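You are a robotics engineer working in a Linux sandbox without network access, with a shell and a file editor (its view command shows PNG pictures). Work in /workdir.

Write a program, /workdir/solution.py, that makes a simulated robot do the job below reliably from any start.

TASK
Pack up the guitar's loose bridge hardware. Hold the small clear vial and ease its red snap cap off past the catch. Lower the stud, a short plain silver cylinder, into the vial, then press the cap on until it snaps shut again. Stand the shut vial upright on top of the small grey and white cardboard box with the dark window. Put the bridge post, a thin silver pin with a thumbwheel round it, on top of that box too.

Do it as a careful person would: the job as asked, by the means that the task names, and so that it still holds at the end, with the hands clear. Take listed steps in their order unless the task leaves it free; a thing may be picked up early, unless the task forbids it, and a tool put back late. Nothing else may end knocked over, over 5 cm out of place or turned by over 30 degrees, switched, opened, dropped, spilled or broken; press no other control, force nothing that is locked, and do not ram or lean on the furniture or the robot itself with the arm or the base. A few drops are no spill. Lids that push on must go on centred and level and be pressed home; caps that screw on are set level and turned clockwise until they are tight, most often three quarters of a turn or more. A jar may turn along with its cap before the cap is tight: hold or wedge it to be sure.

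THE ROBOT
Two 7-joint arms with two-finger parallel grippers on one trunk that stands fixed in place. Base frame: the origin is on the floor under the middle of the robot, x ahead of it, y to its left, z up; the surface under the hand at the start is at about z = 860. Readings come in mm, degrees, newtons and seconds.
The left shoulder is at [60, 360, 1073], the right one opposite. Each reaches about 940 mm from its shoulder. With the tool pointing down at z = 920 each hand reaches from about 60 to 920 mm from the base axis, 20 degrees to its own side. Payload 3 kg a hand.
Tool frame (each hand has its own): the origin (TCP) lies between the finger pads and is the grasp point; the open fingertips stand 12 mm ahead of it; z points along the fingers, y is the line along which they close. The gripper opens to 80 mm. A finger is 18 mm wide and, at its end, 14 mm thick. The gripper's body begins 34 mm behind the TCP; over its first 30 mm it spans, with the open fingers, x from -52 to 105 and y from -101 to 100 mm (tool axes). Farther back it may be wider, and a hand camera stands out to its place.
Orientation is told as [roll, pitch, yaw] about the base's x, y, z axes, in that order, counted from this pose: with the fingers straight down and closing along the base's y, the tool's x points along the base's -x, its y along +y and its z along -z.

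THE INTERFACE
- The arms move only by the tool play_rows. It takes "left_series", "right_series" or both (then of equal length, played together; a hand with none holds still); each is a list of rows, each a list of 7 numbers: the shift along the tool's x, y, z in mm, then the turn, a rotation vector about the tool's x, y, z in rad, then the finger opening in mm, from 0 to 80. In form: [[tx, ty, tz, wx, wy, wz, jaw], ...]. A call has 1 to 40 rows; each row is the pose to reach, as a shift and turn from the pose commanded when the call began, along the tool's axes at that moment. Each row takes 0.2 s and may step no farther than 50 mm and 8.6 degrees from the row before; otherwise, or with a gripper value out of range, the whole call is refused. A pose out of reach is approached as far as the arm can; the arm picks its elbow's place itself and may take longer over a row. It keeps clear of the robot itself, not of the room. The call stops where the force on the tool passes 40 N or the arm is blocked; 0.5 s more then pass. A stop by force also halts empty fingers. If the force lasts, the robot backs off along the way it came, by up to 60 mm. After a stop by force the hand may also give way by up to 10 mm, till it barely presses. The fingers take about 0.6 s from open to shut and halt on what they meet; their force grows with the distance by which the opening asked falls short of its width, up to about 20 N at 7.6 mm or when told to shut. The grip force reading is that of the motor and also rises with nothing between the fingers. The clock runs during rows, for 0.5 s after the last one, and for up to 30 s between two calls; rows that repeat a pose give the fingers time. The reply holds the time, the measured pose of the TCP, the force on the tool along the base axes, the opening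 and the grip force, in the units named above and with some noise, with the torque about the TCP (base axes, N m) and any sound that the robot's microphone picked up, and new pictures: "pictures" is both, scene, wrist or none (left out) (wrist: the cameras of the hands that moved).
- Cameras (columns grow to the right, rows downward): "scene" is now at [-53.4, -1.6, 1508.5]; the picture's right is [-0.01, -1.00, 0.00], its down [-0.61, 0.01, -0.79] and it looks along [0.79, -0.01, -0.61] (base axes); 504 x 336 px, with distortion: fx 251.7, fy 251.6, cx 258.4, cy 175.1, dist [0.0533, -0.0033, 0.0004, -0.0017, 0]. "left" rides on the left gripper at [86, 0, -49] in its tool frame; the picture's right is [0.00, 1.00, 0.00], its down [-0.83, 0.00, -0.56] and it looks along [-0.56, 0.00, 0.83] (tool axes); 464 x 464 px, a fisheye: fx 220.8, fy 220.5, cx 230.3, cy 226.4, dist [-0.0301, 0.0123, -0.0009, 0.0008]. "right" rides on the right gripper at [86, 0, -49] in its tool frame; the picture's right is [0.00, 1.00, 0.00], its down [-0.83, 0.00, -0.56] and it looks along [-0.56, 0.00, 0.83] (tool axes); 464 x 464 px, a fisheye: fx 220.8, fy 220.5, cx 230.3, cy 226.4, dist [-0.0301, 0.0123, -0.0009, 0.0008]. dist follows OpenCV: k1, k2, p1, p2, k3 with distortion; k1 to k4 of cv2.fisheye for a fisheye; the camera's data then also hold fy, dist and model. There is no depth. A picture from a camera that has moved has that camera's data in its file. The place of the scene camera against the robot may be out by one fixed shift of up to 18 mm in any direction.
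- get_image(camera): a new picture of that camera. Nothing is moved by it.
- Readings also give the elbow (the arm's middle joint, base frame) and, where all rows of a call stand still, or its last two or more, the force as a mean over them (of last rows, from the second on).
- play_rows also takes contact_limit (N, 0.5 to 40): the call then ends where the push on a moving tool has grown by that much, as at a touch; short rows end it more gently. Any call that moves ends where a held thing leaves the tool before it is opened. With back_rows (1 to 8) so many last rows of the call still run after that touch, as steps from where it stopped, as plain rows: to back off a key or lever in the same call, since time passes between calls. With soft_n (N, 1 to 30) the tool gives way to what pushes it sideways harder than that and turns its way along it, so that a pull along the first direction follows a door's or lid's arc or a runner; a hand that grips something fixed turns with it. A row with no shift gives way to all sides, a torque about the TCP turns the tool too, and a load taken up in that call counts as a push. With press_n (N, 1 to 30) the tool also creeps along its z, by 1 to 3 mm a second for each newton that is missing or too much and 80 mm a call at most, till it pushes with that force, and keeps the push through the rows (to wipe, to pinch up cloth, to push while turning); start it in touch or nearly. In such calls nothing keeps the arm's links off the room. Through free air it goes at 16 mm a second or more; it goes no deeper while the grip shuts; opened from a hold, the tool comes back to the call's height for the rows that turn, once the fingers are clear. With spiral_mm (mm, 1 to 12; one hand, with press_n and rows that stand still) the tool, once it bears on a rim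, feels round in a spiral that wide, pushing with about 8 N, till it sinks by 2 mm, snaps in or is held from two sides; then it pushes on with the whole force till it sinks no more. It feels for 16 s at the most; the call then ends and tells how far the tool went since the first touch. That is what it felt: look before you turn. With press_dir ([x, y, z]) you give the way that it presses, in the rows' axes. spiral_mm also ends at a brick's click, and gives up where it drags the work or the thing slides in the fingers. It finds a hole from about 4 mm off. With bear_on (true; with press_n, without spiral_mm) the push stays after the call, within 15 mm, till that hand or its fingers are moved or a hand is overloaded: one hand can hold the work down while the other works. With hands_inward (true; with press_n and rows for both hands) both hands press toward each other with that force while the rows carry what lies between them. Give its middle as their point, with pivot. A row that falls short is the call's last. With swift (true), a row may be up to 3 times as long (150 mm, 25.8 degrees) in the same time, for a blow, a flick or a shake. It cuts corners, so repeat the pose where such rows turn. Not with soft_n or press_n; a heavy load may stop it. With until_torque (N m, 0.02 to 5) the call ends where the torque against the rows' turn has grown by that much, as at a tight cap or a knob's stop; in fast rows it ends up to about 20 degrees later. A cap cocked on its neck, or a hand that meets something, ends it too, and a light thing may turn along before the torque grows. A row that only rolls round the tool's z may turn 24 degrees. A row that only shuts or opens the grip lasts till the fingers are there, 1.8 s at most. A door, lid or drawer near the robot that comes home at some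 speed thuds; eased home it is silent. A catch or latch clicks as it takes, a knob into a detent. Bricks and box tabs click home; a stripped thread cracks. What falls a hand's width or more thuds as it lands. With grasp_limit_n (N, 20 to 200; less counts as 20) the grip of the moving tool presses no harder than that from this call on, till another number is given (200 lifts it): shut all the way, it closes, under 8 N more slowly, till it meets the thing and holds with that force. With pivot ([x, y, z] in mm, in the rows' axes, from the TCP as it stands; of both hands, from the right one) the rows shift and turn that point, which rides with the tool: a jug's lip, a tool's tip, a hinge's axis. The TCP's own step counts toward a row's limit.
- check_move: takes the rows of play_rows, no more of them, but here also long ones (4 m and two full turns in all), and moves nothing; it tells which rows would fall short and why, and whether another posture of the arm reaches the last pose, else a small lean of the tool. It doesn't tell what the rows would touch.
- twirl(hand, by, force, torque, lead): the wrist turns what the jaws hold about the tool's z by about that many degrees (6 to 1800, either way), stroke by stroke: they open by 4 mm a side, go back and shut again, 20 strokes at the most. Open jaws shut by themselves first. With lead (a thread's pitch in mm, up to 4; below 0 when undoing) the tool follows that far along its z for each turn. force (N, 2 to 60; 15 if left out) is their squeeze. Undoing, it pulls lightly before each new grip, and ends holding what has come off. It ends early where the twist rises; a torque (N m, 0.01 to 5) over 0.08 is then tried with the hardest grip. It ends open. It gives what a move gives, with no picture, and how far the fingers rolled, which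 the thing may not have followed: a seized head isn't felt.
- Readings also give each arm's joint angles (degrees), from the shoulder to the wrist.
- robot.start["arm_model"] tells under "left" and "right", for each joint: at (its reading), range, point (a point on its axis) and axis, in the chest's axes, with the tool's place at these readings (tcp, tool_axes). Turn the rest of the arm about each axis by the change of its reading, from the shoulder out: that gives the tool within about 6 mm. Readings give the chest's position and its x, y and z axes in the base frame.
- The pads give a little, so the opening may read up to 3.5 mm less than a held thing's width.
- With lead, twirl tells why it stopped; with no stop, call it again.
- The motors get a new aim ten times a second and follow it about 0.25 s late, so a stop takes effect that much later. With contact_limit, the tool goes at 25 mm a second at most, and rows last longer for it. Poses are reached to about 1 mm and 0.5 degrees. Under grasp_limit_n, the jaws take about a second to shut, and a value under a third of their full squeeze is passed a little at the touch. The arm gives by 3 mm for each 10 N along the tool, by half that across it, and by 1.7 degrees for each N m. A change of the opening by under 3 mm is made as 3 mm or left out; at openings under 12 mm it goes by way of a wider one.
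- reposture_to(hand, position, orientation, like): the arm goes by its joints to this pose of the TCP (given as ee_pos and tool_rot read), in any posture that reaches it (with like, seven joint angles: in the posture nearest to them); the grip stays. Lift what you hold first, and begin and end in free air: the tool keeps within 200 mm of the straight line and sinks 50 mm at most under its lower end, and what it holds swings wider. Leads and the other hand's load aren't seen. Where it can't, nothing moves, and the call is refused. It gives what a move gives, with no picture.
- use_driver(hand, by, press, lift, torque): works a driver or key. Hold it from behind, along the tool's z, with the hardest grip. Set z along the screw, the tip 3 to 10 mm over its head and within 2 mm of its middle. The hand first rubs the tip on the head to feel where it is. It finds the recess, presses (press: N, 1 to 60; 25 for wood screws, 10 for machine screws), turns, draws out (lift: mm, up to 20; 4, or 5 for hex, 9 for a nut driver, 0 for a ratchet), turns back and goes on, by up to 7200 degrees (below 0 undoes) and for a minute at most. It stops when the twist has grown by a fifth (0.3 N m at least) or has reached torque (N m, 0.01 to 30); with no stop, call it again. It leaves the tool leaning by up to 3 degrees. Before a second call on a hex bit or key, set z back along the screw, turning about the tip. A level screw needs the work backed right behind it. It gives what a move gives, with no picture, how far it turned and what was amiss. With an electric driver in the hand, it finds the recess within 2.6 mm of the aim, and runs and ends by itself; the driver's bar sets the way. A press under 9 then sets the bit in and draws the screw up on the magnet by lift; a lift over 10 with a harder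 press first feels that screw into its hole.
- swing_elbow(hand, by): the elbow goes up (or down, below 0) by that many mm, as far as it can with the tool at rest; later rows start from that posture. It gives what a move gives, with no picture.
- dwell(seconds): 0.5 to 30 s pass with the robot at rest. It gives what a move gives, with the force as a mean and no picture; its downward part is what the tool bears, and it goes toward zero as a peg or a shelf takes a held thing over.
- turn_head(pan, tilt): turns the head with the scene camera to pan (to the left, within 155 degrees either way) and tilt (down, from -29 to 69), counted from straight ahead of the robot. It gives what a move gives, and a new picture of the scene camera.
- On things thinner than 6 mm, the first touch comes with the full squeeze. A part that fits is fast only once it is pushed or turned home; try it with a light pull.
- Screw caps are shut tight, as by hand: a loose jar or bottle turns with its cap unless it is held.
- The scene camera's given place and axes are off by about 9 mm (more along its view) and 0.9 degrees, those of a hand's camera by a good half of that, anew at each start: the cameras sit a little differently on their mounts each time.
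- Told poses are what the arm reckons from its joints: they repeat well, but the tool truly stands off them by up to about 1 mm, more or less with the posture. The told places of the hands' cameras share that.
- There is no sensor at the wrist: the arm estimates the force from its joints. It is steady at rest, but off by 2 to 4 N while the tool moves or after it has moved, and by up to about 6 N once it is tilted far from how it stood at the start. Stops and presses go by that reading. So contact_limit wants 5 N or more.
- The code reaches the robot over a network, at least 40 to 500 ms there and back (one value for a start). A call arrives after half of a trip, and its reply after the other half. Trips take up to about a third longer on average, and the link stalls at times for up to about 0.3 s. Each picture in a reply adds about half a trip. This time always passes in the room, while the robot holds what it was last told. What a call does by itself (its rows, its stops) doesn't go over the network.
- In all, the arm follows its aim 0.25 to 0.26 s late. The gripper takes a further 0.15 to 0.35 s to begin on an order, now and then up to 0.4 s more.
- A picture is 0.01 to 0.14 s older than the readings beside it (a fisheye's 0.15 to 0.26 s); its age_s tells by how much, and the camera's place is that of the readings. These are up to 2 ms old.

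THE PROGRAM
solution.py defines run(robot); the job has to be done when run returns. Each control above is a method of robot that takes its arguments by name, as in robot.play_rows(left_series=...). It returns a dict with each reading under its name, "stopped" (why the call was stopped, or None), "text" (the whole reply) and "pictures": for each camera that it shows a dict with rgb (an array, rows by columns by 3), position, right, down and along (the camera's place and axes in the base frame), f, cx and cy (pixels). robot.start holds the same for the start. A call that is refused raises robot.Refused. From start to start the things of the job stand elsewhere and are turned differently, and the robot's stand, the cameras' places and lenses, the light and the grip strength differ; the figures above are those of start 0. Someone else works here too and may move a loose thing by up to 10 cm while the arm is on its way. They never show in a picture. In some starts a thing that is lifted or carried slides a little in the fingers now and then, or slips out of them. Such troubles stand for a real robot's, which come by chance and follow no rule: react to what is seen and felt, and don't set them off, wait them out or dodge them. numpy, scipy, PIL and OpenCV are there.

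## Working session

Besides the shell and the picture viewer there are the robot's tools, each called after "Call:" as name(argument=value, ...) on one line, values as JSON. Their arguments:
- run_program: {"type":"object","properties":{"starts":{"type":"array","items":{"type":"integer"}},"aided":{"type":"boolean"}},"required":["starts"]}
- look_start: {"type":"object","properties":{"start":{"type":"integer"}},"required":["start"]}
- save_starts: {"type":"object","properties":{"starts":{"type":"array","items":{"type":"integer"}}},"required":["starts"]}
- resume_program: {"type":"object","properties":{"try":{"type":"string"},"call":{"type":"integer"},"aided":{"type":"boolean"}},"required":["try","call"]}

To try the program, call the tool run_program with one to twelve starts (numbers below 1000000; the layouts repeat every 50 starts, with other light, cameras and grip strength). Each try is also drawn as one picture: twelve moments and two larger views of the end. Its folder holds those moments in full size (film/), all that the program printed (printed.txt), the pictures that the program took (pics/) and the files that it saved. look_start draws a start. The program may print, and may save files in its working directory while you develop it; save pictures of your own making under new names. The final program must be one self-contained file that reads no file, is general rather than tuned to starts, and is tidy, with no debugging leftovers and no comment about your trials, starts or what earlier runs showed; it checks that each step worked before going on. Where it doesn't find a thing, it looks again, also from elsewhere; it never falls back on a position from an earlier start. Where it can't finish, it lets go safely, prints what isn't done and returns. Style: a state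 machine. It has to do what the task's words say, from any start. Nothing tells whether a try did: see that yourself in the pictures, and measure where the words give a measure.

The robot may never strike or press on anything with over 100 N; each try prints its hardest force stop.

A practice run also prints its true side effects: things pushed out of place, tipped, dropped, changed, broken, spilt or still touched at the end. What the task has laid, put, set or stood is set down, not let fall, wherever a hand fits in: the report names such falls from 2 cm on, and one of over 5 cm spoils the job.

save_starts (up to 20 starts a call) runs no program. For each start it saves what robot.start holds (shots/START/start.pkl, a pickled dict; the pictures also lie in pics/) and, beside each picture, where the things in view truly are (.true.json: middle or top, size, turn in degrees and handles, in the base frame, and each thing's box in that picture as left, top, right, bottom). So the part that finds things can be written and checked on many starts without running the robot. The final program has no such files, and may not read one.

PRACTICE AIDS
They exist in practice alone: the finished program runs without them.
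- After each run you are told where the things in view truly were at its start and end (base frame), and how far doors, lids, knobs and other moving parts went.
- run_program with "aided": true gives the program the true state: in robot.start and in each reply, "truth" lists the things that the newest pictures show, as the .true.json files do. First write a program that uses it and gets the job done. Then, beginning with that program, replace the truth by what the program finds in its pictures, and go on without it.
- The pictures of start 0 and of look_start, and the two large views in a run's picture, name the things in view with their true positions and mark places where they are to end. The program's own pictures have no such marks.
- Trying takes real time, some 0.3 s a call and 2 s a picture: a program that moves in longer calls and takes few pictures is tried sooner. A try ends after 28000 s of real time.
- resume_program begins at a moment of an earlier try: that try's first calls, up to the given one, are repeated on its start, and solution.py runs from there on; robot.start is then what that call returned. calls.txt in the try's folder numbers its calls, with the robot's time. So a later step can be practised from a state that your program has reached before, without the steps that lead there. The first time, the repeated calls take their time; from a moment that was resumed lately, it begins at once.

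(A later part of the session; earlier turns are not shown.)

```bash
cd /workdir; ls; ls dev; wc -l dev/sol.py; sed -n 1,420p dev/sol.py
```

```text
dev
pics
runs
shots
solution.py
start0
__pycache__
aided_pipeline.py
base.py
build.py
cal.py
cam.py
capba.pkl
capba.py
capfit.py
crop.py
dv.py
dv2.py
fb.py
lay.py
m.png
m2.png
mont.py
mounts.pkl
per.py
shim.py
sol.py
sol_v1.py
sol_v2.py
t1.py
t2.py
t3.py
t4.py
t5.py
t6.py
t7.py
t8.py
t9.py
v_left.png
v_right.png
v_scene.png
x_f.py
x_fault.py
x_tilt.py
1049 dev/sol.py
"""Packs the guitar's bridge hardware: the stud into the vial, the vial and the post onto the box.

The left hand holds the vial as a vice while the right hand works the cap and the stud. A thing that
the right hand can't reach is brought over by the left and passed on by way of the bench. Things are
found in the hand cameras' pictures by their outlines. Lengths are in mm, angles in degrees.
"""
import math
import re
from collections import Counter, namedtuple

import cv2
import numpy as np
from scipy.spatial.transform import Rotation

UP = np.array([0.0, 0.0, 1.0])
BENCH = 860.0
BOX_HEIGHT, VIAL_HEIGHT, CAP_HEIGHT, STUD_HEIGHT = 33.0, 48.0, 12.0, 16.0

MOUNT = np.array([86.0, 0.0, -49.0])            # a hand camera's nominal place in the tool frame
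PAD_SIDE, PAD_THICK, PAD_TIP = 9.0, 10.0, 8.4   # the corner of a finger pad that faces this camera
FINGER = 15.0                                   # the TCP's height over a surface that the fingertips just clear
REACH = 785.0                                   # from the shoulder, with the tool pointing down
CLEAR = BENCH + 75                              # a height that clears the things on the bench

VICE = np.array([530.0, 170.0, BENCH + 145])    # where the left hand holds the vial
VICE_YAW = 90.0                                 # the right hand's yaw there: its camera faces the left hand
ENTRY = np.array([40.0, -125.0, 0.0])           # from the vice to where the right hand can rise beside it
SHARED = np.array([480.0, 90.0, BENCH])         # a part of the bench that both hands reach
TIP_YAW, TIP_FROM, TIP_TO = 180.0, 50.0, -35.0  # the yaw and the two tilts with which a fallen thing is stood up


# ---------------------------------------------------------------- geometry

def unit(vector):
    return vector / np.linalg.norm(vector, axis=-1, keepdims=True)


def heading(yaw, down=0.0):
    yaw, down = math.radians(yaw), math.radians(down)
    return np.array([math.cos(yaw) * math.cos(down), math.sin(yaw) * math.cos(down), -math.sin(down)])


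def at_height(place, z):
    return np.array([place[0], place[1], z])


def apart(a, b):
    return math.hypot(a[0] - b[0], a[1] - b[1])


def orientation(yaw, tilt):
    """Tool axes: the camera trails the yaw, and a tilt above 0 swings the fingers to the camera's side."""
    return Rotation.from_euler("ZY", [yaw, 180 + tilt], degrees=True).as_matrix()


def level_grid(centre, half, step):
    """Points of a level square round centre; columns run along x and rows along y."""
    ticks = np.arange(-round(half / step), round(half / step) + 1) * step
    x, y = np.meshgrid(centre[0] + ticks, centre[1] + ticks)
    return np.stack([x, y, np.full_like(x, centre[2])], -1)


def cylinder(axis, start, end, diameter):
    """Points on the two rims of a cylinder that runs from start to end along axis."""
    across = unit(np.cross(axis, [0.3, 0.5, 0.8]))
    angle = np.linspace(0, 2 * np.pi, 28, endpoint=False)[:, None]
    rim = diameter / 2 * (np.cos(angle) * across + np.sin(angle) * np.cross(axis, across))
    return np.vstack([rim + axis * start, rim + axis * end])


# ---------------------------------------------------------------- pictures

def blur(image, sigma):
    return cv2.GaussianBlur(image, (0, 0), sigma)


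class View:
    """A picture of a hand camera, with the tool's pose and the camera's place on the tool."""

    def __init__(self, picture, tcp, tool, gap, mount):
        self.rgb = picture["rgb"].astype(np.float32)
        self.tcp, self.tool, self.gap, self.mount = tcp, tool, gap, mount
        self.axes = np.column_stack([picture["right"], picture["down"], picture["along"]])
        self.focal = np.array([picture["f"], picture["fy"]])
        self.centre = np.array([picture["cx"], picture["cy"]])
        self.dist = picture["dist"]
        logs = np.log(self.rgb[40:290:3, 70:400:3] + 10)
        self.wood_warmth = max(np.percentile(logs[..., 0] - logs[..., 2], 65), 0.15)

    @property
    def eye(self):
        return self.tcp + self.tool @ self.mount

    def project(self, points):
        local = (points - self.eye) @ self.axes
        radius = np.hypot(local[..., 0], local[..., 1]) + 1e-9
        angle = np.arctan2(radius, local[..., 2])
        bent = angle * np.polyval([*self.dist[::-1], 1], angle * angle)
        return local[..., :2] * (bent / radius)[..., None] * self.focal + self.centre

    def sample(self, points):
        """The picture's colours at a grid of points in the room."""
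        return cv2.remap(self.rgb, self.project(points).astype(np.float32), None, cv2.INTER_LINEAR)

    def sees(self, points):
        """Which points lie inside the fisheye's circle and beyond the hand's own fingers."""
        ray = (points - self.eye) @ self.tool
        inside = np.linalg.norm(self.project(points) - self.centre, axis=-1) < 222
        return inside & (ray[..., 2] > -0.86 * ray[..., 0])

    def in_line(self, point, z):
        """The point at height z that shows at the same place in the picture as the given one."""
        return self.eye + (point - self.eye) * (z - self.eye[2]) / (point[2] - self.eye[2])


def mount_from_fingers(views):
    """The camera's true place on the tool, from where the corners of the two dark pads show."""
    step = 0.2
    y, z = np.meshgrid(np.arange(-12, 34, step), np.arange(-22, 30, step))
    flank_rows, pad_columns, finger_columns, slack = (round(mm / step) for mm in (13, 8, 5, 1.5))
    scores = []
    for side in (-1, 1):
        score = 0
        for view in views:
            local = np.stack([np.full_like(y, PAD_SIDE), side * (view.gap / 2 + y), z], -1)
            light = np.log(view.sample(view.tcp + local @ view.tool.T).mean(-1) + 30)
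            along, across = np.tanh(np.gradient(blur(light, 2), step))
            flank = cv2.blur(across, (1, flank_rows), anchor=(0, flank_rows - 1))
            pad_end = cv2.blur(along, (pad_columns, 1), anchor=(pad_columns - 1, 0))
            finger_end = cv2.blur(abs(along), (finger_columns, 1), anchor=(0, 0))
            score = score + np.maximum(flank, 0) * np.maximum(pad_end + 0.5 * finger_end, 0)
        scores.append(blur(score, 1))
    tip = z[np.argmax(scores[0].max(1) * scores[1].max(1)), 0]
    corners = [np.argmax(score * (abs(z - tip) <= slack * step)) for score in scores]
    ys, zs, half = y.flat[corners], z.flat[corners], views[0].gap / 2
    scale = (half + PAD_THICK) / (half + ys.mean())
    seen = np.array([PAD_SIDE, (ys[1] - ys[0]) / 2, zs.mean()])
    return np.array([PAD_SIDE, 0, PAD_TIP]) + (views[0].mount - seen) * scale


# A cue turns a level cut of a picture into three layers: a tone that marks the thing, and its edges.

def edges(layers, step, full):
    """Strength and direction of edges, as the cosine and the sine of twice their angle."""
    dy, dx = np.gradient(np.atleast_3d(blur(layers, 0.45 / step)), step, axis=(0, 1))
    power = (dx * dx + dy * dy).sum(-1) + 1e-9
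    gain = np.tanh(np.sqrt(power) / full) / power
    return (dx * dx - dy * dy).sum(-1) * gain, (2 * dx * dy).sum(-1) * gain


def light_and_hue(rgb):
    logs = np.log(rgb + 10)
    return np.dstack([logs.mean(-1), logs[..., 2] - logs[..., 0]])


def metal_cue(rgb, step):
    """Bare metal is greyer than the wood round it, or darker without the deeper hue of a stain."""
    ground = cv2.medianBlur(rgb.astype(np.uint8), int(20 / step) * 2 + 1).astype(np.float32)
    change = light_and_hue(blur(rgb, 0.5 / step)) - light_and_hue(ground)
    tone = np.tanh((change[..., 1] + 0.5 * np.maximum(-change[..., 0], 0)) / 0.25)
    return np.dstack([tone, *edges(light_and_hue(rgb), step, 0.1)])


def red_cue(rgb, step):
    """Red, also where a highlight turns it pink."""
    red = (rgb[..., 0] + rgb[..., 2] - 2 * rgb[..., 1]) / (rgb[..., 0] + 15)
    return np.dstack([np.tanh(np.maximum(red - 0.1, 0) / 0.3), *edges(red, step, 0.2)])


def print_cue(rgb, step):
    layers = light_and_hue(rgb)
    return np.dstack([np.tanh(2 * (layers[..., 0] - np.median(layers[..., 0]))), *edges(layers, step, 0.2 / step)])


def clutter(view, rgb, step):
    """From 0 on bare wood, stained or shaded, to 1 on what has another colour or sharp detail."""
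    red, green, blue = cv2.split(np.log(blur(rgb, 1 / step) + 10))
    pale = (0.7 - (red - blue) / view.wood_warmth) / 0.25
    tinted = (abs(red + blue - 2 * green) - 0.2) / 0.1
    detail = (abs(red - blur(red, 4 / step)) - 0.06) / 0.08
    return np.clip(np.maximum.reduce([pale, tinted, detail]), 0, 1)


def change(before, after, grid, step):
    """From 0 to 1: how far the later of two pictures from one pose departs from the earlier, shadows aside."""
    old, new = (np.log(blur(view.sample(grid), 0.7) + 15) for view in (before, after))
    new -= blur(np.clip(new - old, -0.3, 0.3), 14 / step)
    beside = np.ones((3, 3))
    excess = np.maximum(new - cv2.dilate(old, beside), cv2.erode(old, beside) - new).max(-1)
    return np.clip((excess - 0.04) / 0.12, 0, 1)


def part_stencil(parts, eye, step, half):
    """The cue expected of a thing made of convex parts, seen from eye, on the level of its origin."""
    size = 2 * round(half / step) + 1
    body, whole = np.zeros((2, size, size), np.float32)
    for points, weight in parts:
        flat = eye[:2] + (points - eye)[:, :2] * (eye[2] / (eye[2] - points[:, 2]))[:, None]
        hull = cv2.convexHull(np.round((flat / step + size // 2) * 3 + 1).astype(np.int32))
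        fine = cv2.fillConvexPoly(np.zeros((size * 3, size * 3), np.float32), hull, 1.0)
        mask = cv2.resize(fine, (size, size), interpolation=cv2.INTER_AREA)
        body, whole = np.maximum(body, mask * weight), np.maximum(whole, mask)
    ring = np.maximum(np.minimum(4 * blur(whole, 3 / step), 1) - 2 * blur(whole, 0.5 / step), 0)
    cos, sin = edges(body, step, 2.0)
    length = np.hypot(cos, sin).sum()
    return np.dstack([body / body.sum() - ring / ring.sum(), cos / length, sin / length]) / 2


def box_stencil(yaw, step, half):
    """The cue expected of the box's top: a white half and a grey half, with the window across them."""
    def inside(distance):
        return np.clip(distance / step + 0.5, 0, 1)

    grid = level_grid(np.zeros(3), half, step)
    along, across = grid @ heading(yaw), grid @ heading(yaw + 90)
    top = inside(63 - abs(along)) * inside(30 - abs(across))
    window = inside(35.5 - abs(along - 1)) * inside(16.5 - abs(across - 1.8))
    white = top * inside(across - 1) * (1 - window)
    dark = top - white
    cos, sin = edges(white - 0.7 * (dark + window), step, 1 / step)
    length = np.hypot(cos, sin).sum()
    return np.dstack([0.15 * (white / white.sum() - dark / dark.sum()), cos / length, sin / length])


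def best_fit(view, around, reach, step, cue, stencils):
    """The score, the place and the index of the stencil that fits best within reach of a point."""
    border = len(stencils[0]) // 2
    grid = level_grid(around, reach + border * step, step)
    layers = cue(view.sample(grid), step).astype(np.float32)
    scores = np.array([cv2.matchTemplate(layers, s.astype(np.float32), cv2.TM_CCORR) for s in stencils])
    index, row, column = np.unravel_index(np.argmax(scores), scores.shape)
    return scores[index, row, column], grid[row + border, column + border], index


# ---------------------------------------------------------------- the things

# A way in which a thing can rest: the height of its origin, its parts for each yaw, and the height
# of the TCP over the support when it is gripped.
Rest = namedtuple("Rest", "name height shapes grip")
# least is the score from which a close look counts as the thing; widths are the gaps that it gives.
Kind = namedtuple("Kind", "name cue radius least opening widths rests")
Sighting = namedtuple("Sighting", "kind rest place yaw score")


def post_parts(axis):
    return [(cylinder(axis, -1.75, 1.75, 15.3), 0.45), (cylinder(axis, 1.75, 5.3, 7.0), 1.0),
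            (cylinder(axis, 5.3, 17.5, 3.7), 1.0)]


def cap_parts(axis):
    return [(cylinder(axis, -6, 6, 24.4), 1.0)]


def stud_parts(axis):
    return [(cylinder(axis, -8, 8, 13.6), 1.0)]


def lying(height, parts, period, droop=0.0):
    return Rest("lying", height, {yaw: parts(heading(yaw, droop)) for yaw in range(0, period, 10)}, FINGER)


def upright(height, parts, grip):
    return Rest("upright", height, {0: parts}, grip)


VIAL = Kind("vial", red_cue, 12, 0.45, 45, (20, 26), [
    upright(VIAL_HEIGHT - 6, cap_parts(UP), VIAL_HEIGHT + 1), lying(12, cap_parts, 180)])
OPEN_VIAL = Kind("open vial", metal_cue, 12, 0.4, 45, (20, 26), [
    upright(18, [(cylinder(UP, -18, 18, 23), 1.0)], VIAL_HEIGHT - CAP_HEIGHT + 4)])
CAP = Kind("cap", red_cue, 12, 0.45, 45, (20, 26), [upright(6, cap_parts(UP), FINGER), lying(12, cap_parts, 180)])
STUD = Kind("stud", metal_cue, 7, 0.38, 32, (11, 22), [
    upright(STUD_HEIGHT, [(cylinder(UP, -0.5, 0, 13.6), 1.0), (cylinder(UP, -STUD_HEIGHT, 0, 13.6), 0.25)], FINGER + 4),
    lying(7, stud_parts, 180)])
POST = Kind("post", metal_cue, 8, 0.33, 34, (11, 22), [lying(7.9, post_parts, 360, 18), upright(1.75, post_parts(UP), FINGER)])
UPTURNED = CAP.rests[0]._replace(name="upturned")
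ASTRAY = Rest("astray", 9, None, FINGER)        # on or among other things, in a pose that isn't known


def identify(view, kind, near, reach=10.0, rests=None, floor=BENCH):
    """How and where the thing rests if it is what shows near that point."""
    sightings = []
    for rest in rests or kind.rests:
        around = view.in_line(near, floor + rest.height)
        yaws, step = list(rest.shapes), 0.5
        half = 1.3 * max(np.linalg.norm(points, axis=1).max() for points, _ in rest.shapes[yaws[0]]) + 6
        stencils = [part_stencil(rest.shapes[yaw], view.eye - around, step, half) for yaw in yaws]
        score, place, index = best_fit(view, around, reach, step, kind.cue, stencils)
        sightings.append(Sighting(kind, rest, place, yaws[index], score))
    best = max(sightings, key=lambda sighting: sighting.score)
    if kind is VIAL and best.rest.name == "lying":
        return best._replace(yaw=vial_yaw(view, best.place))
    if kind is CAP and best.rest.name == "upright" and is_hollow(view, best.place + 6 * UP):
        return best._replace(rest=UPTURNED)
    return best


def vial_yaw(view, cap):
    """The way from the bottom of a lying vial to its cap."""
    step, yaws = 1.0, np.arange(0, 360, 3)
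    grid = level_grid(cap, 60, step)
    warmth = -light_and_hue(view.sample(grid))[..., 1]

    def body_warmth(yaw):
        along, across = (grid - cap) @ heading(yaw), (grid - cap) @ heading(yaw + 90)
        return warmth[(along < -14) & (along > -42) & (abs(across) < 11)].mean()

    return min(yaws, key=body_warmth)


def is_hollow(view, top):
    """Whether the top of a cap shows a bright rim round a dark inside."""
    grid = level_grid(top, 14, 0.25)
    red, far = view.sample(grid)[..., 0], np.linalg.norm(grid - top, axis=-1)
    return np.median(red[far < 8]) < 0.75 * np.median(red[abs(far - 11.2) < 0.6])


def likely_spots(view, kind, centre, half):
    """Places where the thing's cue stands out as a small patch on plain wood, the clearest first."""
    step, outer = 1.25, kind.radius + 20
    grid = level_grid(at_height(centre, BENCH + kind.rests[0].height), half + outer, step)
    far = np.linalg.norm(level_grid(np.zeros(3), outer, step), axis=-1)
    ring = ((far > kind.radius + 8) & (far < outer)).astype(np.float32)
    rgb = view.sample(grid)
    tone = np.maximum(kind.cue(rgb, step)[..., 0], 0)
    score = blur(tone, kind.radius / 2 / step) - cv2.filter2D(tone + clutter(view, rgb, step), -1, ring / ring.sum())
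    usable = view.sees(grid) & (abs(grid - centre)[..., :2].max(-1) <= half)
    score = (score * np.sqrt(unit(view.eye - grid)[..., 2])).astype(np.float32)
    peaks = (score == cv2.dilate(score, np.ones((17, 17)))) & (score > 0.15) & usable
    return [(score[row, column], grid[row, column])
            for row, column in sorted(np.argwhere(peaks), key=lambda peak: -score[tuple(peak)])]


def likely_sightings(view, kind, centre, half, least_rank):
    """Sightings that fit well and stand out clearly, the best first."""
    ranked = []
    for clearness, spot in likely_spots(view, kind, centre, half)[:5]:
        sighting = identify(view, kind, spot)
        ranked.append((clearness + sighting.score, sighting))
    return [sighting for rank, sighting in sorted(ranked, key=lambda pair: -pair[0]) if rank > least_rank]


def changed_places(befores, afters, kind, centre):
    """Points in the room where something new shows in pairs of pictures from several poses, with their scores."""
    step, layers = 1.5, []
    grids = [level_grid(at_height(centre, z), 240, step) for z in np.arange(BENCH + 4, CLEAR, 5)]
    for grid in grids:
        total, weights = 0, 0.3
        for before, after in zip(befores, afters):
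            weight = after.sees(grid) * unit(after.eye - grid)[..., 2] ** 4
            rgb = after.sample(grid)
            marked = red_cue(rgb, step)[..., 0] if kind.cue is red_cue else clutter(after, rgb, step)
            total, weights = total + weight * marked * change(before, after, grid, step), weights + weight
        layers.append(blur(total / weights, kind.radius / 2 / step))
    score, level = np.max(layers, 0), np.argmax(layers, 0)
    peaks = np.argwhere((score == cv2.dilate(score, np.ones((25, 25)))) & (score > 0.12))
    return [(score[row, column], grids[level[row, column]][row, column]) for row, column in peaks]


def long_way(before, after, place):
    """The yaw along which the patch that has changed round that place is longest."""
    grid = level_grid(place, 45, 1.0)
    moments = cv2.moments(change(before, after, grid, 1.0).astype(np.float32))
    return math.degrees(math.atan2(2 * moments["mu11"], moments["mu20"] - moments["mu02"])) / 2


def locate_box(view, around, reach):
    """The middle of the box's top and the yaw of its long side, or None."""
    place, yaws = at_height(around, BENCH + BOX_HEIGHT), np.arange(0, 360, 6.0)
    for step in (2.5, 1.0):
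        score, place, index = best_fit(view, place, reach, step, print_cue, [box_stencil(yaw, step, 75) for yaw in yaws])
        yaw, yaws, reach = yaws[index], yaws[index] + np.arange(-5, 6), 6
    return (place, yaw) if score > 0.5 else None


def free_spot(view, wanted, limit_y):
    """The place short of limit_y with bare bench all round it that lies nearest to the wanted one."""
    step = 2.0
    grid = level_grid(wanted, 170, step)
    bare = (clutter(view, view.sample(grid), step) < 0.5) & view.sees(grid)
    room = cv2.distanceTransform(np.pad(bare, 1).astype(np.uint8), cv2.DIST_L2, 5)[1:-1, 1:-1] * step
    merit = np.minimum(room, 60) - 0.25 * np.linalg.norm(grid - wanted, axis=-1) - 1000 * (grid[..., 1] > limit_y)
    return grid[np.unravel_index(np.argmax(merit), merit.shape)]


def cap_top_under(view, axis_place):
    """The height of the top of a cap that stands on the upright line through that place, or None."""
    fits = []
    for z in np.arange(axis_place[2] - 12, axis_place[2] + 12, 0.5):
        middle = at_height(axis_place, z - 6)
        stencil = part_stencil(cap_parts(UP), view.eye - middle, 0.5, 28)
        fits.append((best_fit(view, middle, 0, 0.5, red_cue, [stencil])[0], z))
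    score, top = max(fits)
    return top if score > 0.35 else None


# ---------------------------------------------------------------- the robot

class Setback(Exception):
    """A step didn't work; the argument says how."""


class Link:
    """The robot's controls, with the newest readings and the sounds heard since they were last asked for."""

    def __init__(self, robot):
        self.robot, self.readings, self.sounds = robot, dict(robot.start), []

    def call(self, control, **arguments):
        try:
            reply = getattr(self.robot, control)(**arguments)
        except self.robot.Refused as refusal:
            raise Setback(f"{control} was refused: {refusal}") from None
        self.readings.update(reply)
        self.sounds += re.findall(r"heard: (.*)", reply["text"])
        return reply

    def heard(self):
        sounds, self.sounds = " ".join(self.sounds), []
        return sounds
```

```bash
cd /workdir; sed -n 420,760p dev/sol.py
```

```text
class Hand:
    """One arm. Its pose is a place, a yaw that is counted through whole turns, and a tilt."""

    def __init__(self, link, name):
        self.link, self.name = link, name
        self.side = 1 if name == "left" else -1
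        self.shoulder = np.array([60.0, 360.0 * self.side])
        self.mount, self.jaw = MOUNT, self.gap
        self.holds, self.hang = None, 0.0   # the kind of thing in the fingers, and how far it reaches below the TCP
        self.yaw = self.tilt = 0.0
        self.read_angles()

    @property
    def tcp(self):
        return np.array(self.link.readings[self.name + "_ee_pos"], float)

    @property
    def tool(self):
        turn = Rotation.from_euler("xyz", self.link.readings[self.name + "_tool_rot"], degrees=True)
        return turn.as_matrix() @ orientation(0, 0)

    @property
    def gap(self):
        return self.link.readings[self.name + "_finger_gap"]

    @property
    def push(self):
        """The upward force on the tool."""
        return self.link.readings[self.name + "_wrist_force"][2]

    @property
    def slipped(self):
        return self.holds is not None and self.gap < self.holds.widths[0] - 3

    def read_angles(self):
        tool = self.tool
        self.yaw += (math.degrees(math.atan2(-tool[0, 1], tool[1, 1])) - self.yaw + 180) % 360 - 180
        self.tilt = math.degrees(math.atan2(-tool[:, 2] @ heading(self.yaw), -tool[2, 2]))

    def bearing(self, place):
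        return math.degrees(math.atan2(place[1] - self.shoulder[1], place[0] - self.shoulder[0]))

    def reaches(self, place, margin=0.0):
        return apart(place, self.shoulder) < REACH - margin

    def yaws(self, place, yaw, period, wanted=None):
        """The yaws, a period apart, that the wrist can take at that place, the nearest to the wanted or present one first."""
        options = yaw % period + np.arange(-360, 360, period)
        turns = self.side * (options - self.bearing(place))
        return sorted(options[(turns > -197) & (turns < 107)], key=lambda option: abs(option - (self.yaw if wanted is None else wanted)))

    def play(self, rows, **options):
        """Plays the rows and tells whether they ended at a touch; any other stop is a setback."""
        series = [[float(value) for value in (*row, self.jaw)] for row in rows]
        stopped = self.link.call("play_rows", **{self.name + "_series": series}, **options)["stopped"]
        if self.slipped or "left the tool" in (stopped or ""):
            self.link.call("dwell", seconds=1.5)
            if self.slipped:
                raise Setback(f"the {self.holds.name} slipped out of the {self.name} hand")
        elif stopped and "contact_limit" not in options:
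            raise Setback(f"the {self.name} hand was stopped: {stopped}")
        return bool(stopped)

    def move(self, place=None, yaw=None, tilt=None, jaw=None, step=None):
        """Goes straight to the pose; what is left out stays as it is."""
        goal = np.array([*(self.tcp if place is None else place),
                         self.yaw if yaw is None else yaw, self.tilt if tilt is None else tilt])
        self.jaw = self.jaw if jaw is None else jaw
        step = step or (14 if self.holds else 40)
        while True:
            start, tool = np.array([*self.tcp, self.yaw, self.tilt]), self.tool
            way = goal - start
            count = math.ceil(max(np.linalg.norm(way[:3]) / step, np.linalg.norm(way[3:]) / 7, 1))
            poses = [start + way * min(k / count, 1) for k in range(1, min(count + 1, 40) + 1)]
            rows = [[*(pose[:3] - start[:3]) @ tool,
                     *Rotation.from_matrix(tool.T @ orientation(*pose[3:])).as_rotvec()] for pose in poses]
            try:
                stopped = self.play(rows)
                self.yaw, self.tilt = poses[-1][3:]
            finally:
                self.read_angles()
            if stopped:
                continue
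            if np.linalg.norm(self.tcp - poses[-1][:3]) > 8 or abs([self.yaw, self.tilt] - poses[-1][3:]).max() > 4:
                raise Setback(f"the {self.name} hand fell short of {goal.round()}")
            if count <= 40:
                return

    def settle(self, place):
        """Moves to the place, and makes up for what the arm falls short by."""
        for _ in range(3):
            if np.linalg.norm(self.tcp - place) > 0.5:
                self.move(place, step=15)

    def lift(self, by, step=15.0, **options):
        """Moves straight up, or down; tells whether it ended at a touch."""
        count = min(math.ceil(abs(by) / step) or 1, 40)
        return self.play([[*(UP * by * k / count) @ self.tool, 0, 0, 0] for k in range(1, count + 1)], **options)

    def lower_onto(self, z, early=6.0, late=5.0):
        """Feels its way down to a touch that is expected at TCP height z; tells where it came, if it did."""
        if self.tcp[2] > z + early + 1 and self.lift(z + early - self.tcp[2], 5, contact_limit=7):
            return self.unload()
        return self.unload() if self.lift(z - late - self.tcp[2], 1, contact_limit=5) else None

    def unload(self):
        height = self.tcp[2]
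        self.lift(2.0, 2)
        return height

    def set_jaw(self, jaw):
        self.jaw = jaw
        self.play([[0] * 6] * 3)

    def grip(self, kind, hang):
        """Shuts the fingers and tells whether the gap is that of the thing; if not, they open again."""
        self.set_jaw(0)
        if kind.widths[0] < self.gap < kind.widths[1]:
            self.holds, self.hang = kind, hang
        else:
            self.set_jaw(kind.opening)
        return self.holds is kind

    def release(self, by=12.0):
        self.holds = None
        self.set_jaw(self.gap + by)

    def swing(self, place, yaw, tilt):
        """Carries a load to the place on a bow round the shoulder, which keeps it off the near side of the bench."""
        start, (first, last) = self.tcp, (apart(point, self.shoulder) for point in (self.tcp, place))
        if apart(start, place) > 250:
            bearing = self.bearing((start + place) / 2)
            middle = at_height(self.shoulder, place[2]) + min(max(first, last), (first + last) / 2 + 50) * heading(bearing)
            self.move(middle, None if yaw is None else (self.yaw + yaw) / 2)
        self.move(place, yaw, tilt)

    def travel(self, place, yaw=None, tilt=0.0, jaw=None):
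        """Goes to the place over the things on the bench; a load is carried no higher than it has to be."""
        clear = CLEAR + (self.hang if self.holds else 2 * FINGER)
        if apart(place, self.tcp) > 100 or (yaw is not None and abs(yaw - self.yaw) > 30):
            if self.tcp[2] < clear - 5 or self.holds:
                self.move(at_height(self.tcp, clear))
            if self.holds:
                self.swing(at_height(place, clear), yaw, tilt)
            elif place[2] < clear - 5:
                self.move(at_height(place, clear), yaw, tilt, jaw)
        self.move(place, yaw, tilt, jaw)

    def look(self):
        picture = self.link.call("get_image", camera=self.name)["pictures"][self.name]
        return View(picture, self.tcp, self.tool, self.gap, self.mount)

    def look_down_on(self, place, height, yaw=None):
        """A picture from over the place, with the TCP at that height over the bench."""
        def stand(option):
            return at_height(place, BENCH + height) + 70 * heading(option)

        wanted = self.yaw if yaw is None else yaw
        options = [option for option in self.yaws(place, wanted, 15) if option in self.yaws(stand(option), option, 15)
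                   and self.reaches(stand(option), 0.2 * height) and apart(stand(option), self.shoulder) > 270]
        if options:
            best = min(options, key=lambda option: abs(option - wanted))
            self.travel(stand(best), best)
        else:
            bearing = self.bearing(place)
            self.travel(at_height(self.shoulder, BENCH + height) + REACH * heading(bearing), bearing - 180 * self.side, 25)
        return self.look()

    def sweep(self):
        """Pictures from the same row of poses each time, along the bow on which loads are carried."""
        views = []
        for bearing in range(55, -1, -11):
            self.travel(at_height(self.shoulder, BENCH + 150) + 690 * heading(bearing), bearing + 180, 0, 80)
            views.append(self.look())
        return views

    def calibrate(self, centre):
        """Finds the camera's place on the tool, with different ground behind the fingers each time."""
        views = []
        for shift, yaw in ((0, 0), (40, 25), (0, 50)):
            self.move(centre + shift * heading(0), -self.side * yaw, 0, 80)
            views.append(self.look())
        mount = mount_from_fingers(views)
        if np.linalg.norm(mount - MOUNT) > 18:
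            raise Setback(f"the {self.name} camera doesn't show the fingers where they should be")
        self.mount = mount


# ---------------------------------------------------------------- the job

class Job:
    """The state machine: each state does one step, checks it and returns the next state."""

    VISITS = 12                 # of any one state
    AIMS = (0.0, 2.5, -2.5)     # tried in turn over the vial, along the line on which no finger centres it

    def __init__(self, robot):
        self.link = Link(robot)
        self.left, self.right = Hand(self.link, "left"), Hand(self.link, "right")
        self.opened = self.packed = self.vial_set = self.post_set = False
        self.places = {}        # where each thing was last seen, put down or lost
        self.lost = set()       # the things that have fallen and not been gripped since
        self.misses = Counter()  # the failed tries of each kind in a row
        self.baseline = None    # a sweep from before anything was moved
        self.box = None         # the middle of its top and its yaw
        self.box_view = None    # the newest picture of it
        self.cap_offset = None  # while the vial is in the vice: the top of its cap, from the left hand's TCP
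        self.sighting = None    # of the thing that is being taken
        self.carrier = None     # the hand that is bringing it to the shared spot

    def run(self):
        state, visits = self.prepare, Counter()
        while state:
            visits[state.__name__] += 1
            if visits[state.__name__] > self.VISITS:
                return self.give_up()
            try:
                state = state()
            except Setback as setback:
                print(f"{state.__name__}: {setback}")
                state = self.recover
        print("The job is done.")

    # -- finding

    def make_way_for(self, hand, place):
        """Takes the other hand aside, unless it is the vice and far enough from the place."""
        other = self.left if hand is self.right else self.right
        aside = np.array([440, 600 * other.side, BENCH + 220])
        if other is self.left and self.cap_offset is not None:
            if apart(other.tcp, place) < 330 and apart(other.tcp, VICE) < 200:
                other.move(VICE + [0, 330, 0])
        elif apart(other.tcp, aside) > 20:
            other.travel(aside, 0.0)

    def hand_for(self, place):
        """The right hand, unless the place is far to the left and the left hand is free."""
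        far = place[1] > SHARED[1] and not self.right.reaches(place, 90)
        hand = self.left if far and self.cap_offset is None else self.right
        self.make_way_for(hand, place)
        return hand

    def find(self, kind, home, half):
        """Looks where the thing last was, at what has changed, and then from several sides round its home."""
        known = self.places.get(kind.name)
        sighting = known is not None and self.survey(kind, known, 130)
        if not sighting and kind.name in self.lost:
            sighting = self.search_changes(kind, known)
        for centre in [home, home + [90, 90, 0], home - [0, 130, 0], SHARED + [60, 220, 0]]:
            sighting = sighting or self.survey(kind, centre, half)
        if not sighting:
            raise Setback(f"the {kind.name} isn't to be seen")
        self.places[kind.name] = sighting.place
        return sighting

    def survey(self, kind, centre, half):
        """One picture of the bench round centre, and a close look at the likeliest things in it."""
        view = self.hand_for(centre).look_down_on(centre, 120 + 0.45 * half)
        for guess in likely_sightings(view, kind, centre, half, 0.6)[:2]:
            sighting = self.close_look(kind, guess.place)
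            if sighting:
                return sighting
        return None

    def close_look(self, kind, place):
        """Confirms a guess from straight above, following the thing if it has moved."""
        for _ in range(3):
            hand = self.hand_for(place)
            if not hand.reaches(place, -130):
                return None
            view = hand.look_down_on(place, 90 + kind.rests[0].height / 2)
            found = [s for s in likely_sightings(view, kind, place, 120, kind.least + 0.5) if s.score > kind.least]
            if not found:
                return None
            if apart(found[0].place, place) < 30:
                return found[0]
            place = found[0].place
        return None

    def search_changes(self, kind, fell_at):
        """Finds a fallen thing, also on or among others, as what is new since the first sweep."""
        self.make_way_for(self.right, VICE)
        views = self.right.sweep()
        others = [place for name, place in self.places.items() if name != kind.name and name not in self.lost]
        changes = [(score - apart(place, fell_at) / 1500, place) for score, place in changed_places(self.baseline, views, kind, fell_at)
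                   if all(apart(place, other) > 22 for other in others)]
        if not changes:
            return None
        place = max(changes, key=lambda pair: pair[0])[1]
        nearest = min(range(len(views)), key=lambda index: apart(views[index].eye, place))
        sighting = place[2] < BENCH + kind.rests[0].height + 10 and self.close_look(kind, place)
        return sighting or Sighting(kind, ASTRAY, place, long_way(self.baseline[nearest], views[nearest], place), 0.0)

    def find_box(self, height, yaw):
        right = self.right
        centre = self.box[0] if self.box else at_height(right.shoulder + [660, 110], BENCH)
        for shift, rise in ((0, 0), (0, 50), (120, 50), (-120, 50)):
            over = centre + shift * heading(90)
            self.box_view = right.look_down_on(over, height + rise, yaw)
            self.box_yaw = right.yaw
            box = locate_box(self.box_view, over, 250)
            if box:
                self.box = box[0], box[1] % 180 - 180
                return self.box
        raise Setback("the box isn't to be seen")

    # -- handling

    def take(self, kind, home, half, then):
        """Finds the thing and takes it with the right hand, or goes to the state that makes this possible."""
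        right = self.right
        sighting = self.sighting = self.find(kind, home, half)
        rest, place = sighting.rest, sighting.place
        if rest is ASTRAY or self.hand_for(place) is self.left or self.lean(right, place) > 14:
            return self.bring_round
        if rest.name != "upright" and kind is not POST:
            askew = (sighting.yaw - TIP_YAW + 15) % (360 if kind is VIAL else 180) > 30
            return self.bring_round if apart(place, SHARED) > 80 or (askew and rest is not UPTURNED) else self.tip_up
        self.pick(right, sighting, *self.grasp(right, sighting))
        return then

    @staticmethod
    def lean(hand, place):
        """The outward tilt that it takes to reach the place."""
        return np.clip((apart(place, hand.shoulder) - REACH) / 4, 0, 40)

    def grasp(self, hand, sighting):
        """The yaw and the tilt for taking a thing: across it where it lies, and from other sides after a miss."""
        kind, place = sighting.kind, sighting.place
        outward, tilt = hand.bearing(place) - 188 * hand.side, self.lean(hand, place)
        turn = (0, 0, 90, 45, 135)[self.misses[kind.name] % 5]
        if sighting.rest.name in ("upright", "upturned"):
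            wanted = VICE_YAW if hand is self.right and kind.radius > 10 and not tilt else outward
            return hand.yaws(place, wanted + turn, 180, wanted)[0], tilt
        wanted = outward if tilt else (hand.yaws(place, sighting.yaw + 180, 360) or [hand.yaw])[0]
        yaw = hand.yaws(place, sighting.yaw + turn, 90 if tilt and kind is not VIAL else 180, wanted)[0]
        return yaw, tilt

    def pick(self, hand, sighting, yaw, tilt):
```

```bash
cd /workdir; sed -n 760,1050p dev/sol.py
```

```text
    def pick(self, hand, sighting, yaw, tilt):
        """Looks once more from just above the thing, then feels its way down and grips it."""
        kind, rest = sighting.kind, sighting.rest
        floor = sighting.place[2] - rest.height
        grip, slack = floor + rest.grip, 12 if rest is ASTRAY else 0
        aside, above = (70, 55) if rest.name == "lying" and not tilt else (10, 35)
        self.misses[kind.name] += 1
        hand.travel(at_height(sighting.place, max(grip + above, CLEAR + FINGER if slack else 0)) + aside * heading(yaw), yaw, tilt, kind.opening)
        if rest is not ASTRAY:
            sighting = identify(hand.look(), kind, sighting.place, 8, [rest])
            if sighting.score < 0.8 * kind.least:
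                self.misses[kind.name] -= 1
                raise Setback(f"the {kind.name} is no longer where it was")
        place = sighting.place - (kind is VIAL and rest.name != "upright") * 19 * heading(sighting.yaw) * (rest is not ASTRAY)
        hand.settle(at_height(place, hand.tcp[2] if slack else grip + 22))
        touch = hand.lower_onto(grip, 4 + slack, slack + 2 * bool(tilt > 20))
        if (touch or grip) > grip + 4 + slack or not hand.grip(kind, rest.grip):
            raise Setback(f"the fingers didn't get round the {kind.name}")
        self.misses[kind.name] = 0
        self.lost.discard(kind.name)

    def set_down(self, hand, place, yaw, tilt):
        """Stands what the hand holds on the surface at that place and lets go."""
        kind, height = hand.holds, place[2] + hand.hang
        hand.travel(at_height(place, height + 25), yaw, tilt)
        if hand.lower_onto(height, 12, 8) is None:
            raise Setback(f"nothing bears the {kind.name}")
        hand.release()
        self.places[kind.name] = place
        hand.lift(hand.hang if hand.hang > 30 else 30)

    @property
    def cap_top(self):
        return self.left.tcp + self.cap_offset

    def go_over_vice(self, height, aim=0.0):
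        """Brings the right hand, from its own side, to that height over the top of the vial."""
        left, right = self.left, self.right
        if apart(right.tcp, self.cap_top) > 30:
            right.travel(VICE + self.cap_offset + ENTRY + height * UP, VICE_YAW, right.tilt if right.holds else 0)
            if apart(left.tcp, VICE) > 30:
                left.move(VICE, -90, -90)
            right.move(self.cap_top + height * UP)
        right.settle(self.cap_top + [0, aim, height])

    def leave_vice(self):
        self.right.move(self.cap_top + 18 * UP)
        self.right.move(self.cap_top + ENTRY + 18 * UP)

    def grip_cap_in_vice(self):
        """Sees how high the cap stands and grips it, clear of the vial's body."""
        right = self.right
        if right.holds:
            right.release(20)
        self.go_over_vice(15)
        top = cap_top_under(right.look(), self.cap_top)
        if top is None:
            self.opened, self.places[CAP.name] = True, VICE
            self.lost.add(CAP.name)
            raise Setback("the cap isn't on the vial")
        self.cap_offset[2] = top - self.left.tcp[2]
        right.set_jaw(CAP.opening)
        right.settle(self.cap_top + UP)
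        if not right.grip(CAP, FINGER):
            raise Setback("the fingers didn't get round the cap")

    def leave_vial_to_right(self, kind):
        left, right = self.left, self.right
        right.holds, right.hang, self.cap_offset = kind, kind.rests[0].grip, None
        left.release(25)
        left.move(left.tcp + [0, 130, 0])
        left.move(left.tcp + [0, 80, 70], 0, 0)

    def next_aim(self, step):
        self.misses[step] += 1
        return self.AIMS[(self.misses[step] - 1) % len(self.AIMS)]

    # -- the states

    def prepare(self):
        self.left.calibrate(np.array([520, 300, BENCH + 220]))
        self.make_way_for(self.right, SHARED)
        self.right.calibrate(np.array([520, -100, BENCH + 220]))
        self.baseline = self.right.sweep()
        return self.take_vial

    def take_vial(self):
        then = self.stand_vial if self.packed and not self.opened else self.hand_over
        return self.take(OPEN_VIAL if self.opened else VIAL, SHARED, 260, then)

    def hand_over(self):
        left, right = self.left, self.right
        below = right.hang - 14
        right.lift(max(BENCH + right.hang + 25 - right.tcp[2], 0))
        right.move(at_height(VICE, right.tcp[2]), VICE_YAW, 0)
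        left.move(VICE + [0, 230, 50], -90, -90, 50)
        right.move(VICE + below * UP)
        left.move(VICE + [0, 60, 0])
        left.settle(right.tcp - below * UP)
        if not left.grip(right.holds, 14):
            raise Setback("the left fingers didn't get round the vial")
        self.cap_offset = at_height(right.tcp - left.tcp, VIAL_HEIGHT - 14)
        right.release(20)
        if not self.opened:
            return self.open_vial
        self.leave_vice()
        return self.resume()

    def open_vial(self):
        self.grip_cap_in_vice()
        self.link.heard()
        self.opened = True
        self.right.lift(16, 1.5)
        if "pop" not in self.link.heard() and self.right.push < -5:
            self.opened = False
            raise Setback("the cap didn't come off")
        return self.park_cap

    def park_cap(self):
        if apart(self.right.tcp, self.cap_top) < 30:
            self.leave_vice()
        spot = free_spot(self.right.look(), SHARED - [0, 60, 0], VICE[1] + ENTRY[1])
        self.set_down(self.right, spot, VICE_YAW, 0)
        return self.take_stud

    def take_stud(self):
        home = (self.box or self.find_box(220, 190))[0]
        return self.take(STUD, home, 200, self.insert_stud)

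    def insert_stud(self):
        right = self.right
        self.go_over_vice(22, self.next_aim("insert"))
        seated = self.cap_top[2] - CAP_HEIGHT + FINGER - 3
        touch = right.lower_onto(seated, 12, 1)
        if touch is not None and touch > seated + 3:
            right.lift(15)
            raise Setback("the stud met the vial's rim")
        self.link.heard()
        right.release(9)
        self.leave_vice()
        if "thud" in self.link.heard():
            self.places[STUD.name] = VICE
            self.lost.add(STUD.name)
            raise Setback("the stud fell past the vial")
        self.packed = True
        self.places.pop(STUD.name)
        return self.take_cap

    def take_cap(self):
        then = self.shut_vial if self.packed else self.park_cap
        if CAP.name in self.lost or apart(self.left.tcp, VICE) > 30 or self.misses["parked cap"]:
            return self.take(CAP, SHARED, 260, then)
        self.misses["parked cap"] += 1
        self.pick(self.right, Sighting(CAP, CAP.rests[0], self.places[CAP.name] + 6 * UP, 0, 1), VICE_YAW, 0)
        return then

    def shut_vial(self):
        right = self.right
        self.go_over_vice(14, self.next_aim("shut"))
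        self.link.heard()
        free, sounds, travel = right.push, "", 0
        while "snap" not in sounds and right.push - free < 24 and travel < 32:
            step = 2 if travel else 6
            right.lift(-step, 1)
            sounds, travel = self.link.heard(), travel + step
        right.lift(max(right.push - free, 0) * 0.45, 2)
        if "snap" not in sounds:
            right.lift(12)
            raise Setback("the cap didn't snap on")
        self.opened = False
        self.places.pop(CAP.name, None)
        return self.take_back

    def take_back(self):
        self.grip_cap_in_vice()
        self.leave_vial_to_right(VIAL)
        return self.stand_vial

    def stand_vial(self):
        right = self.right
        self.link.heard()
        yaw = right.yaws(self.box[0], self.box[1] + 90, 180, 0)[0]
        middle, way = self.find_box(150, yaw)
        if "pop" in self.link.heard():
            right.holds, right.hang, self.opened = CAP, FINGER, True
            self.places[OPEN_VIAL.name] = (VICE + middle) / 2
            self.lost.add(OPEN_VIAL.name)
            raise Setback("the vial has dropped off its cap")
        self.set_down(right, middle + 38 * heading(way), right.yaws(middle, way + 90, 180, 0)[0], 0)
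        self.vial_set = True
        self.find_box(170, yaw)
        self.check_vial(self.box_view)
        return self.resume()

    def take_post(self):
        return self.take(POST, np.array([540, 290, BENCH]), 260, self.put_post)

    def put_post(self):
        right, (middle, way), before = self.right, self.box, self.box_view
        place = middle - 35 * heading(way)
        self.set_down(right, place, right.yaws(place, way, 360)[0], right.tilt)
        right.move(at_height(right.tcp, before.tcp[2]))
        right.move(before.tcp, self.box_yaw)
        after = right.look()
        self.post_set = change(before, after, level_grid(place + 6 * UP, 20, 0.75), 0.75).mean() > 0.02
        self.check_vial(after)
        if not self.post_set:
            self.lost.add(POST.name)
            raise Setback("the post isn't on the box")
        return None

    def bring_round(self):
        """Takes a thing that is out of the right hand's way, or lies badly, to the shared spot."""
        hand = self.hand_for(self.sighting.place)
        self.make_way_for(hand, SHARED)
        self.pick(hand, self.sighting, *self.grasp(hand, self.sighting))
        self.carrier, self.turn = hand, hand.yaw - self.sighting.yaw
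        return self.set_aside

    def set_aside(self):
        hand = self.carrier
        yaw = hand.yaws(SHARED, TIP_YAW + self.turn, 360) if hand.holds is not POST else []
        yaw = (yaw or hand.yaws(SHARED, TIP_YAW + self.turn, 180 if hand.holds is not POST else 15))[0]
        hand.travel(at_height(SHARED, CLEAR + hand.hang) + 60 * heading(yaw), yaw, hand.tilt)
        self.set_down(hand, free_spot(hand.look(), SHARED, SHARED[1] + 60), yaw, hand.tilt)
        self.carrier = None
        return self.resume()

    def tip_up(self):
        """Turns a thing by a quarter round the line along which the fingers close, or a cap by two."""
        right, sighting = self.right, self.sighting
        kind, yaw = sighting.kind, TIP_YAW if sighting.rest is UPTURNED else right.yaws(SHARED, sighting.yaw, 180, TIP_YAW)[0]
        self.pick(right, sighting, yaw, TIP_FROM)
        place = at_height(right.tcp, BENCH)
        self.carrier, self.turn = right, 0.0
        right.lift(35)
        right.hang = 30 if kind is VIAL else 21
        self.set_down(right, place, yaw, TIP_TO)
        self.carrier = None
        return self.resume()

    # -- setbacks

    def check_vial(self, view):
        place = self.places[VIAL.name]
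        sighting = identify(view, VIAL, place + VIAL.rests[0].height * UP, 10, VIAL.rests[:1], place[2])
        if sighting.score < VIAL.least:
            self.vial_set = False
            self.lost.add(VIAL.name)
            raise Setback("the vial doesn't stand on the box")

    def recover(self):
        """Notes what has slipped, and draws the hands back from the bench."""
        for hand in (self.right, self.left):
            if hand.slipped:
                kind, hand.holds, self.carrier = hand.holds, None, None
                if hand is self.left and self.cap_offset is not None:
                    kind, self.cap_offset = OPEN_VIAL if self.opened else VIAL, None
                self.places[kind.name] = at_height(hand.tcp, BENCH)
                self.lost.add(kind.name)
                hand.set_jaw(kind.opening)
            if hand.tcp[2] < CLEAR + 2 * FINGER - 5:
                hand.lift(CLEAR + 2 * FINGER - hand.tcp[2])
        return self.resume()

    def resume(self):
        """The state that follows from what is done and what is held."""
        holds = self.right.holds
        if self.carrier:
            return self.set_aside
        if self.vial_set:
            return None if self.post_set else self.put_post if holds else self.take_post
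        if holds is CAP and self.opened and (self.cap_offset is None or not self.packed):
            return self.park_cap
        if self.cap_offset is None:
            return self.take_vial if not holds else self.stand_vial if self.packed and not self.opened else self.hand_over
        if not self.opened:
            return self.take_back if self.packed else self.open_vial
        if self.packed:
            return self.shut_vial if holds else self.take_cap
        return self.insert_stud if holds else self.take_stud

    def give_up(self):
        steps = {"open the vial": self.opened or self.packed, "put the stud in": self.packed, "shut the vial": self.packed and not self.opened,
                 "stand the vial on the box": self.vial_set, "put the post on the box": self.post_set}
        print("Not done:", ", ".join(step for step, done in steps.items() if not done))


def run(robot):
    Job(robot).run()
```

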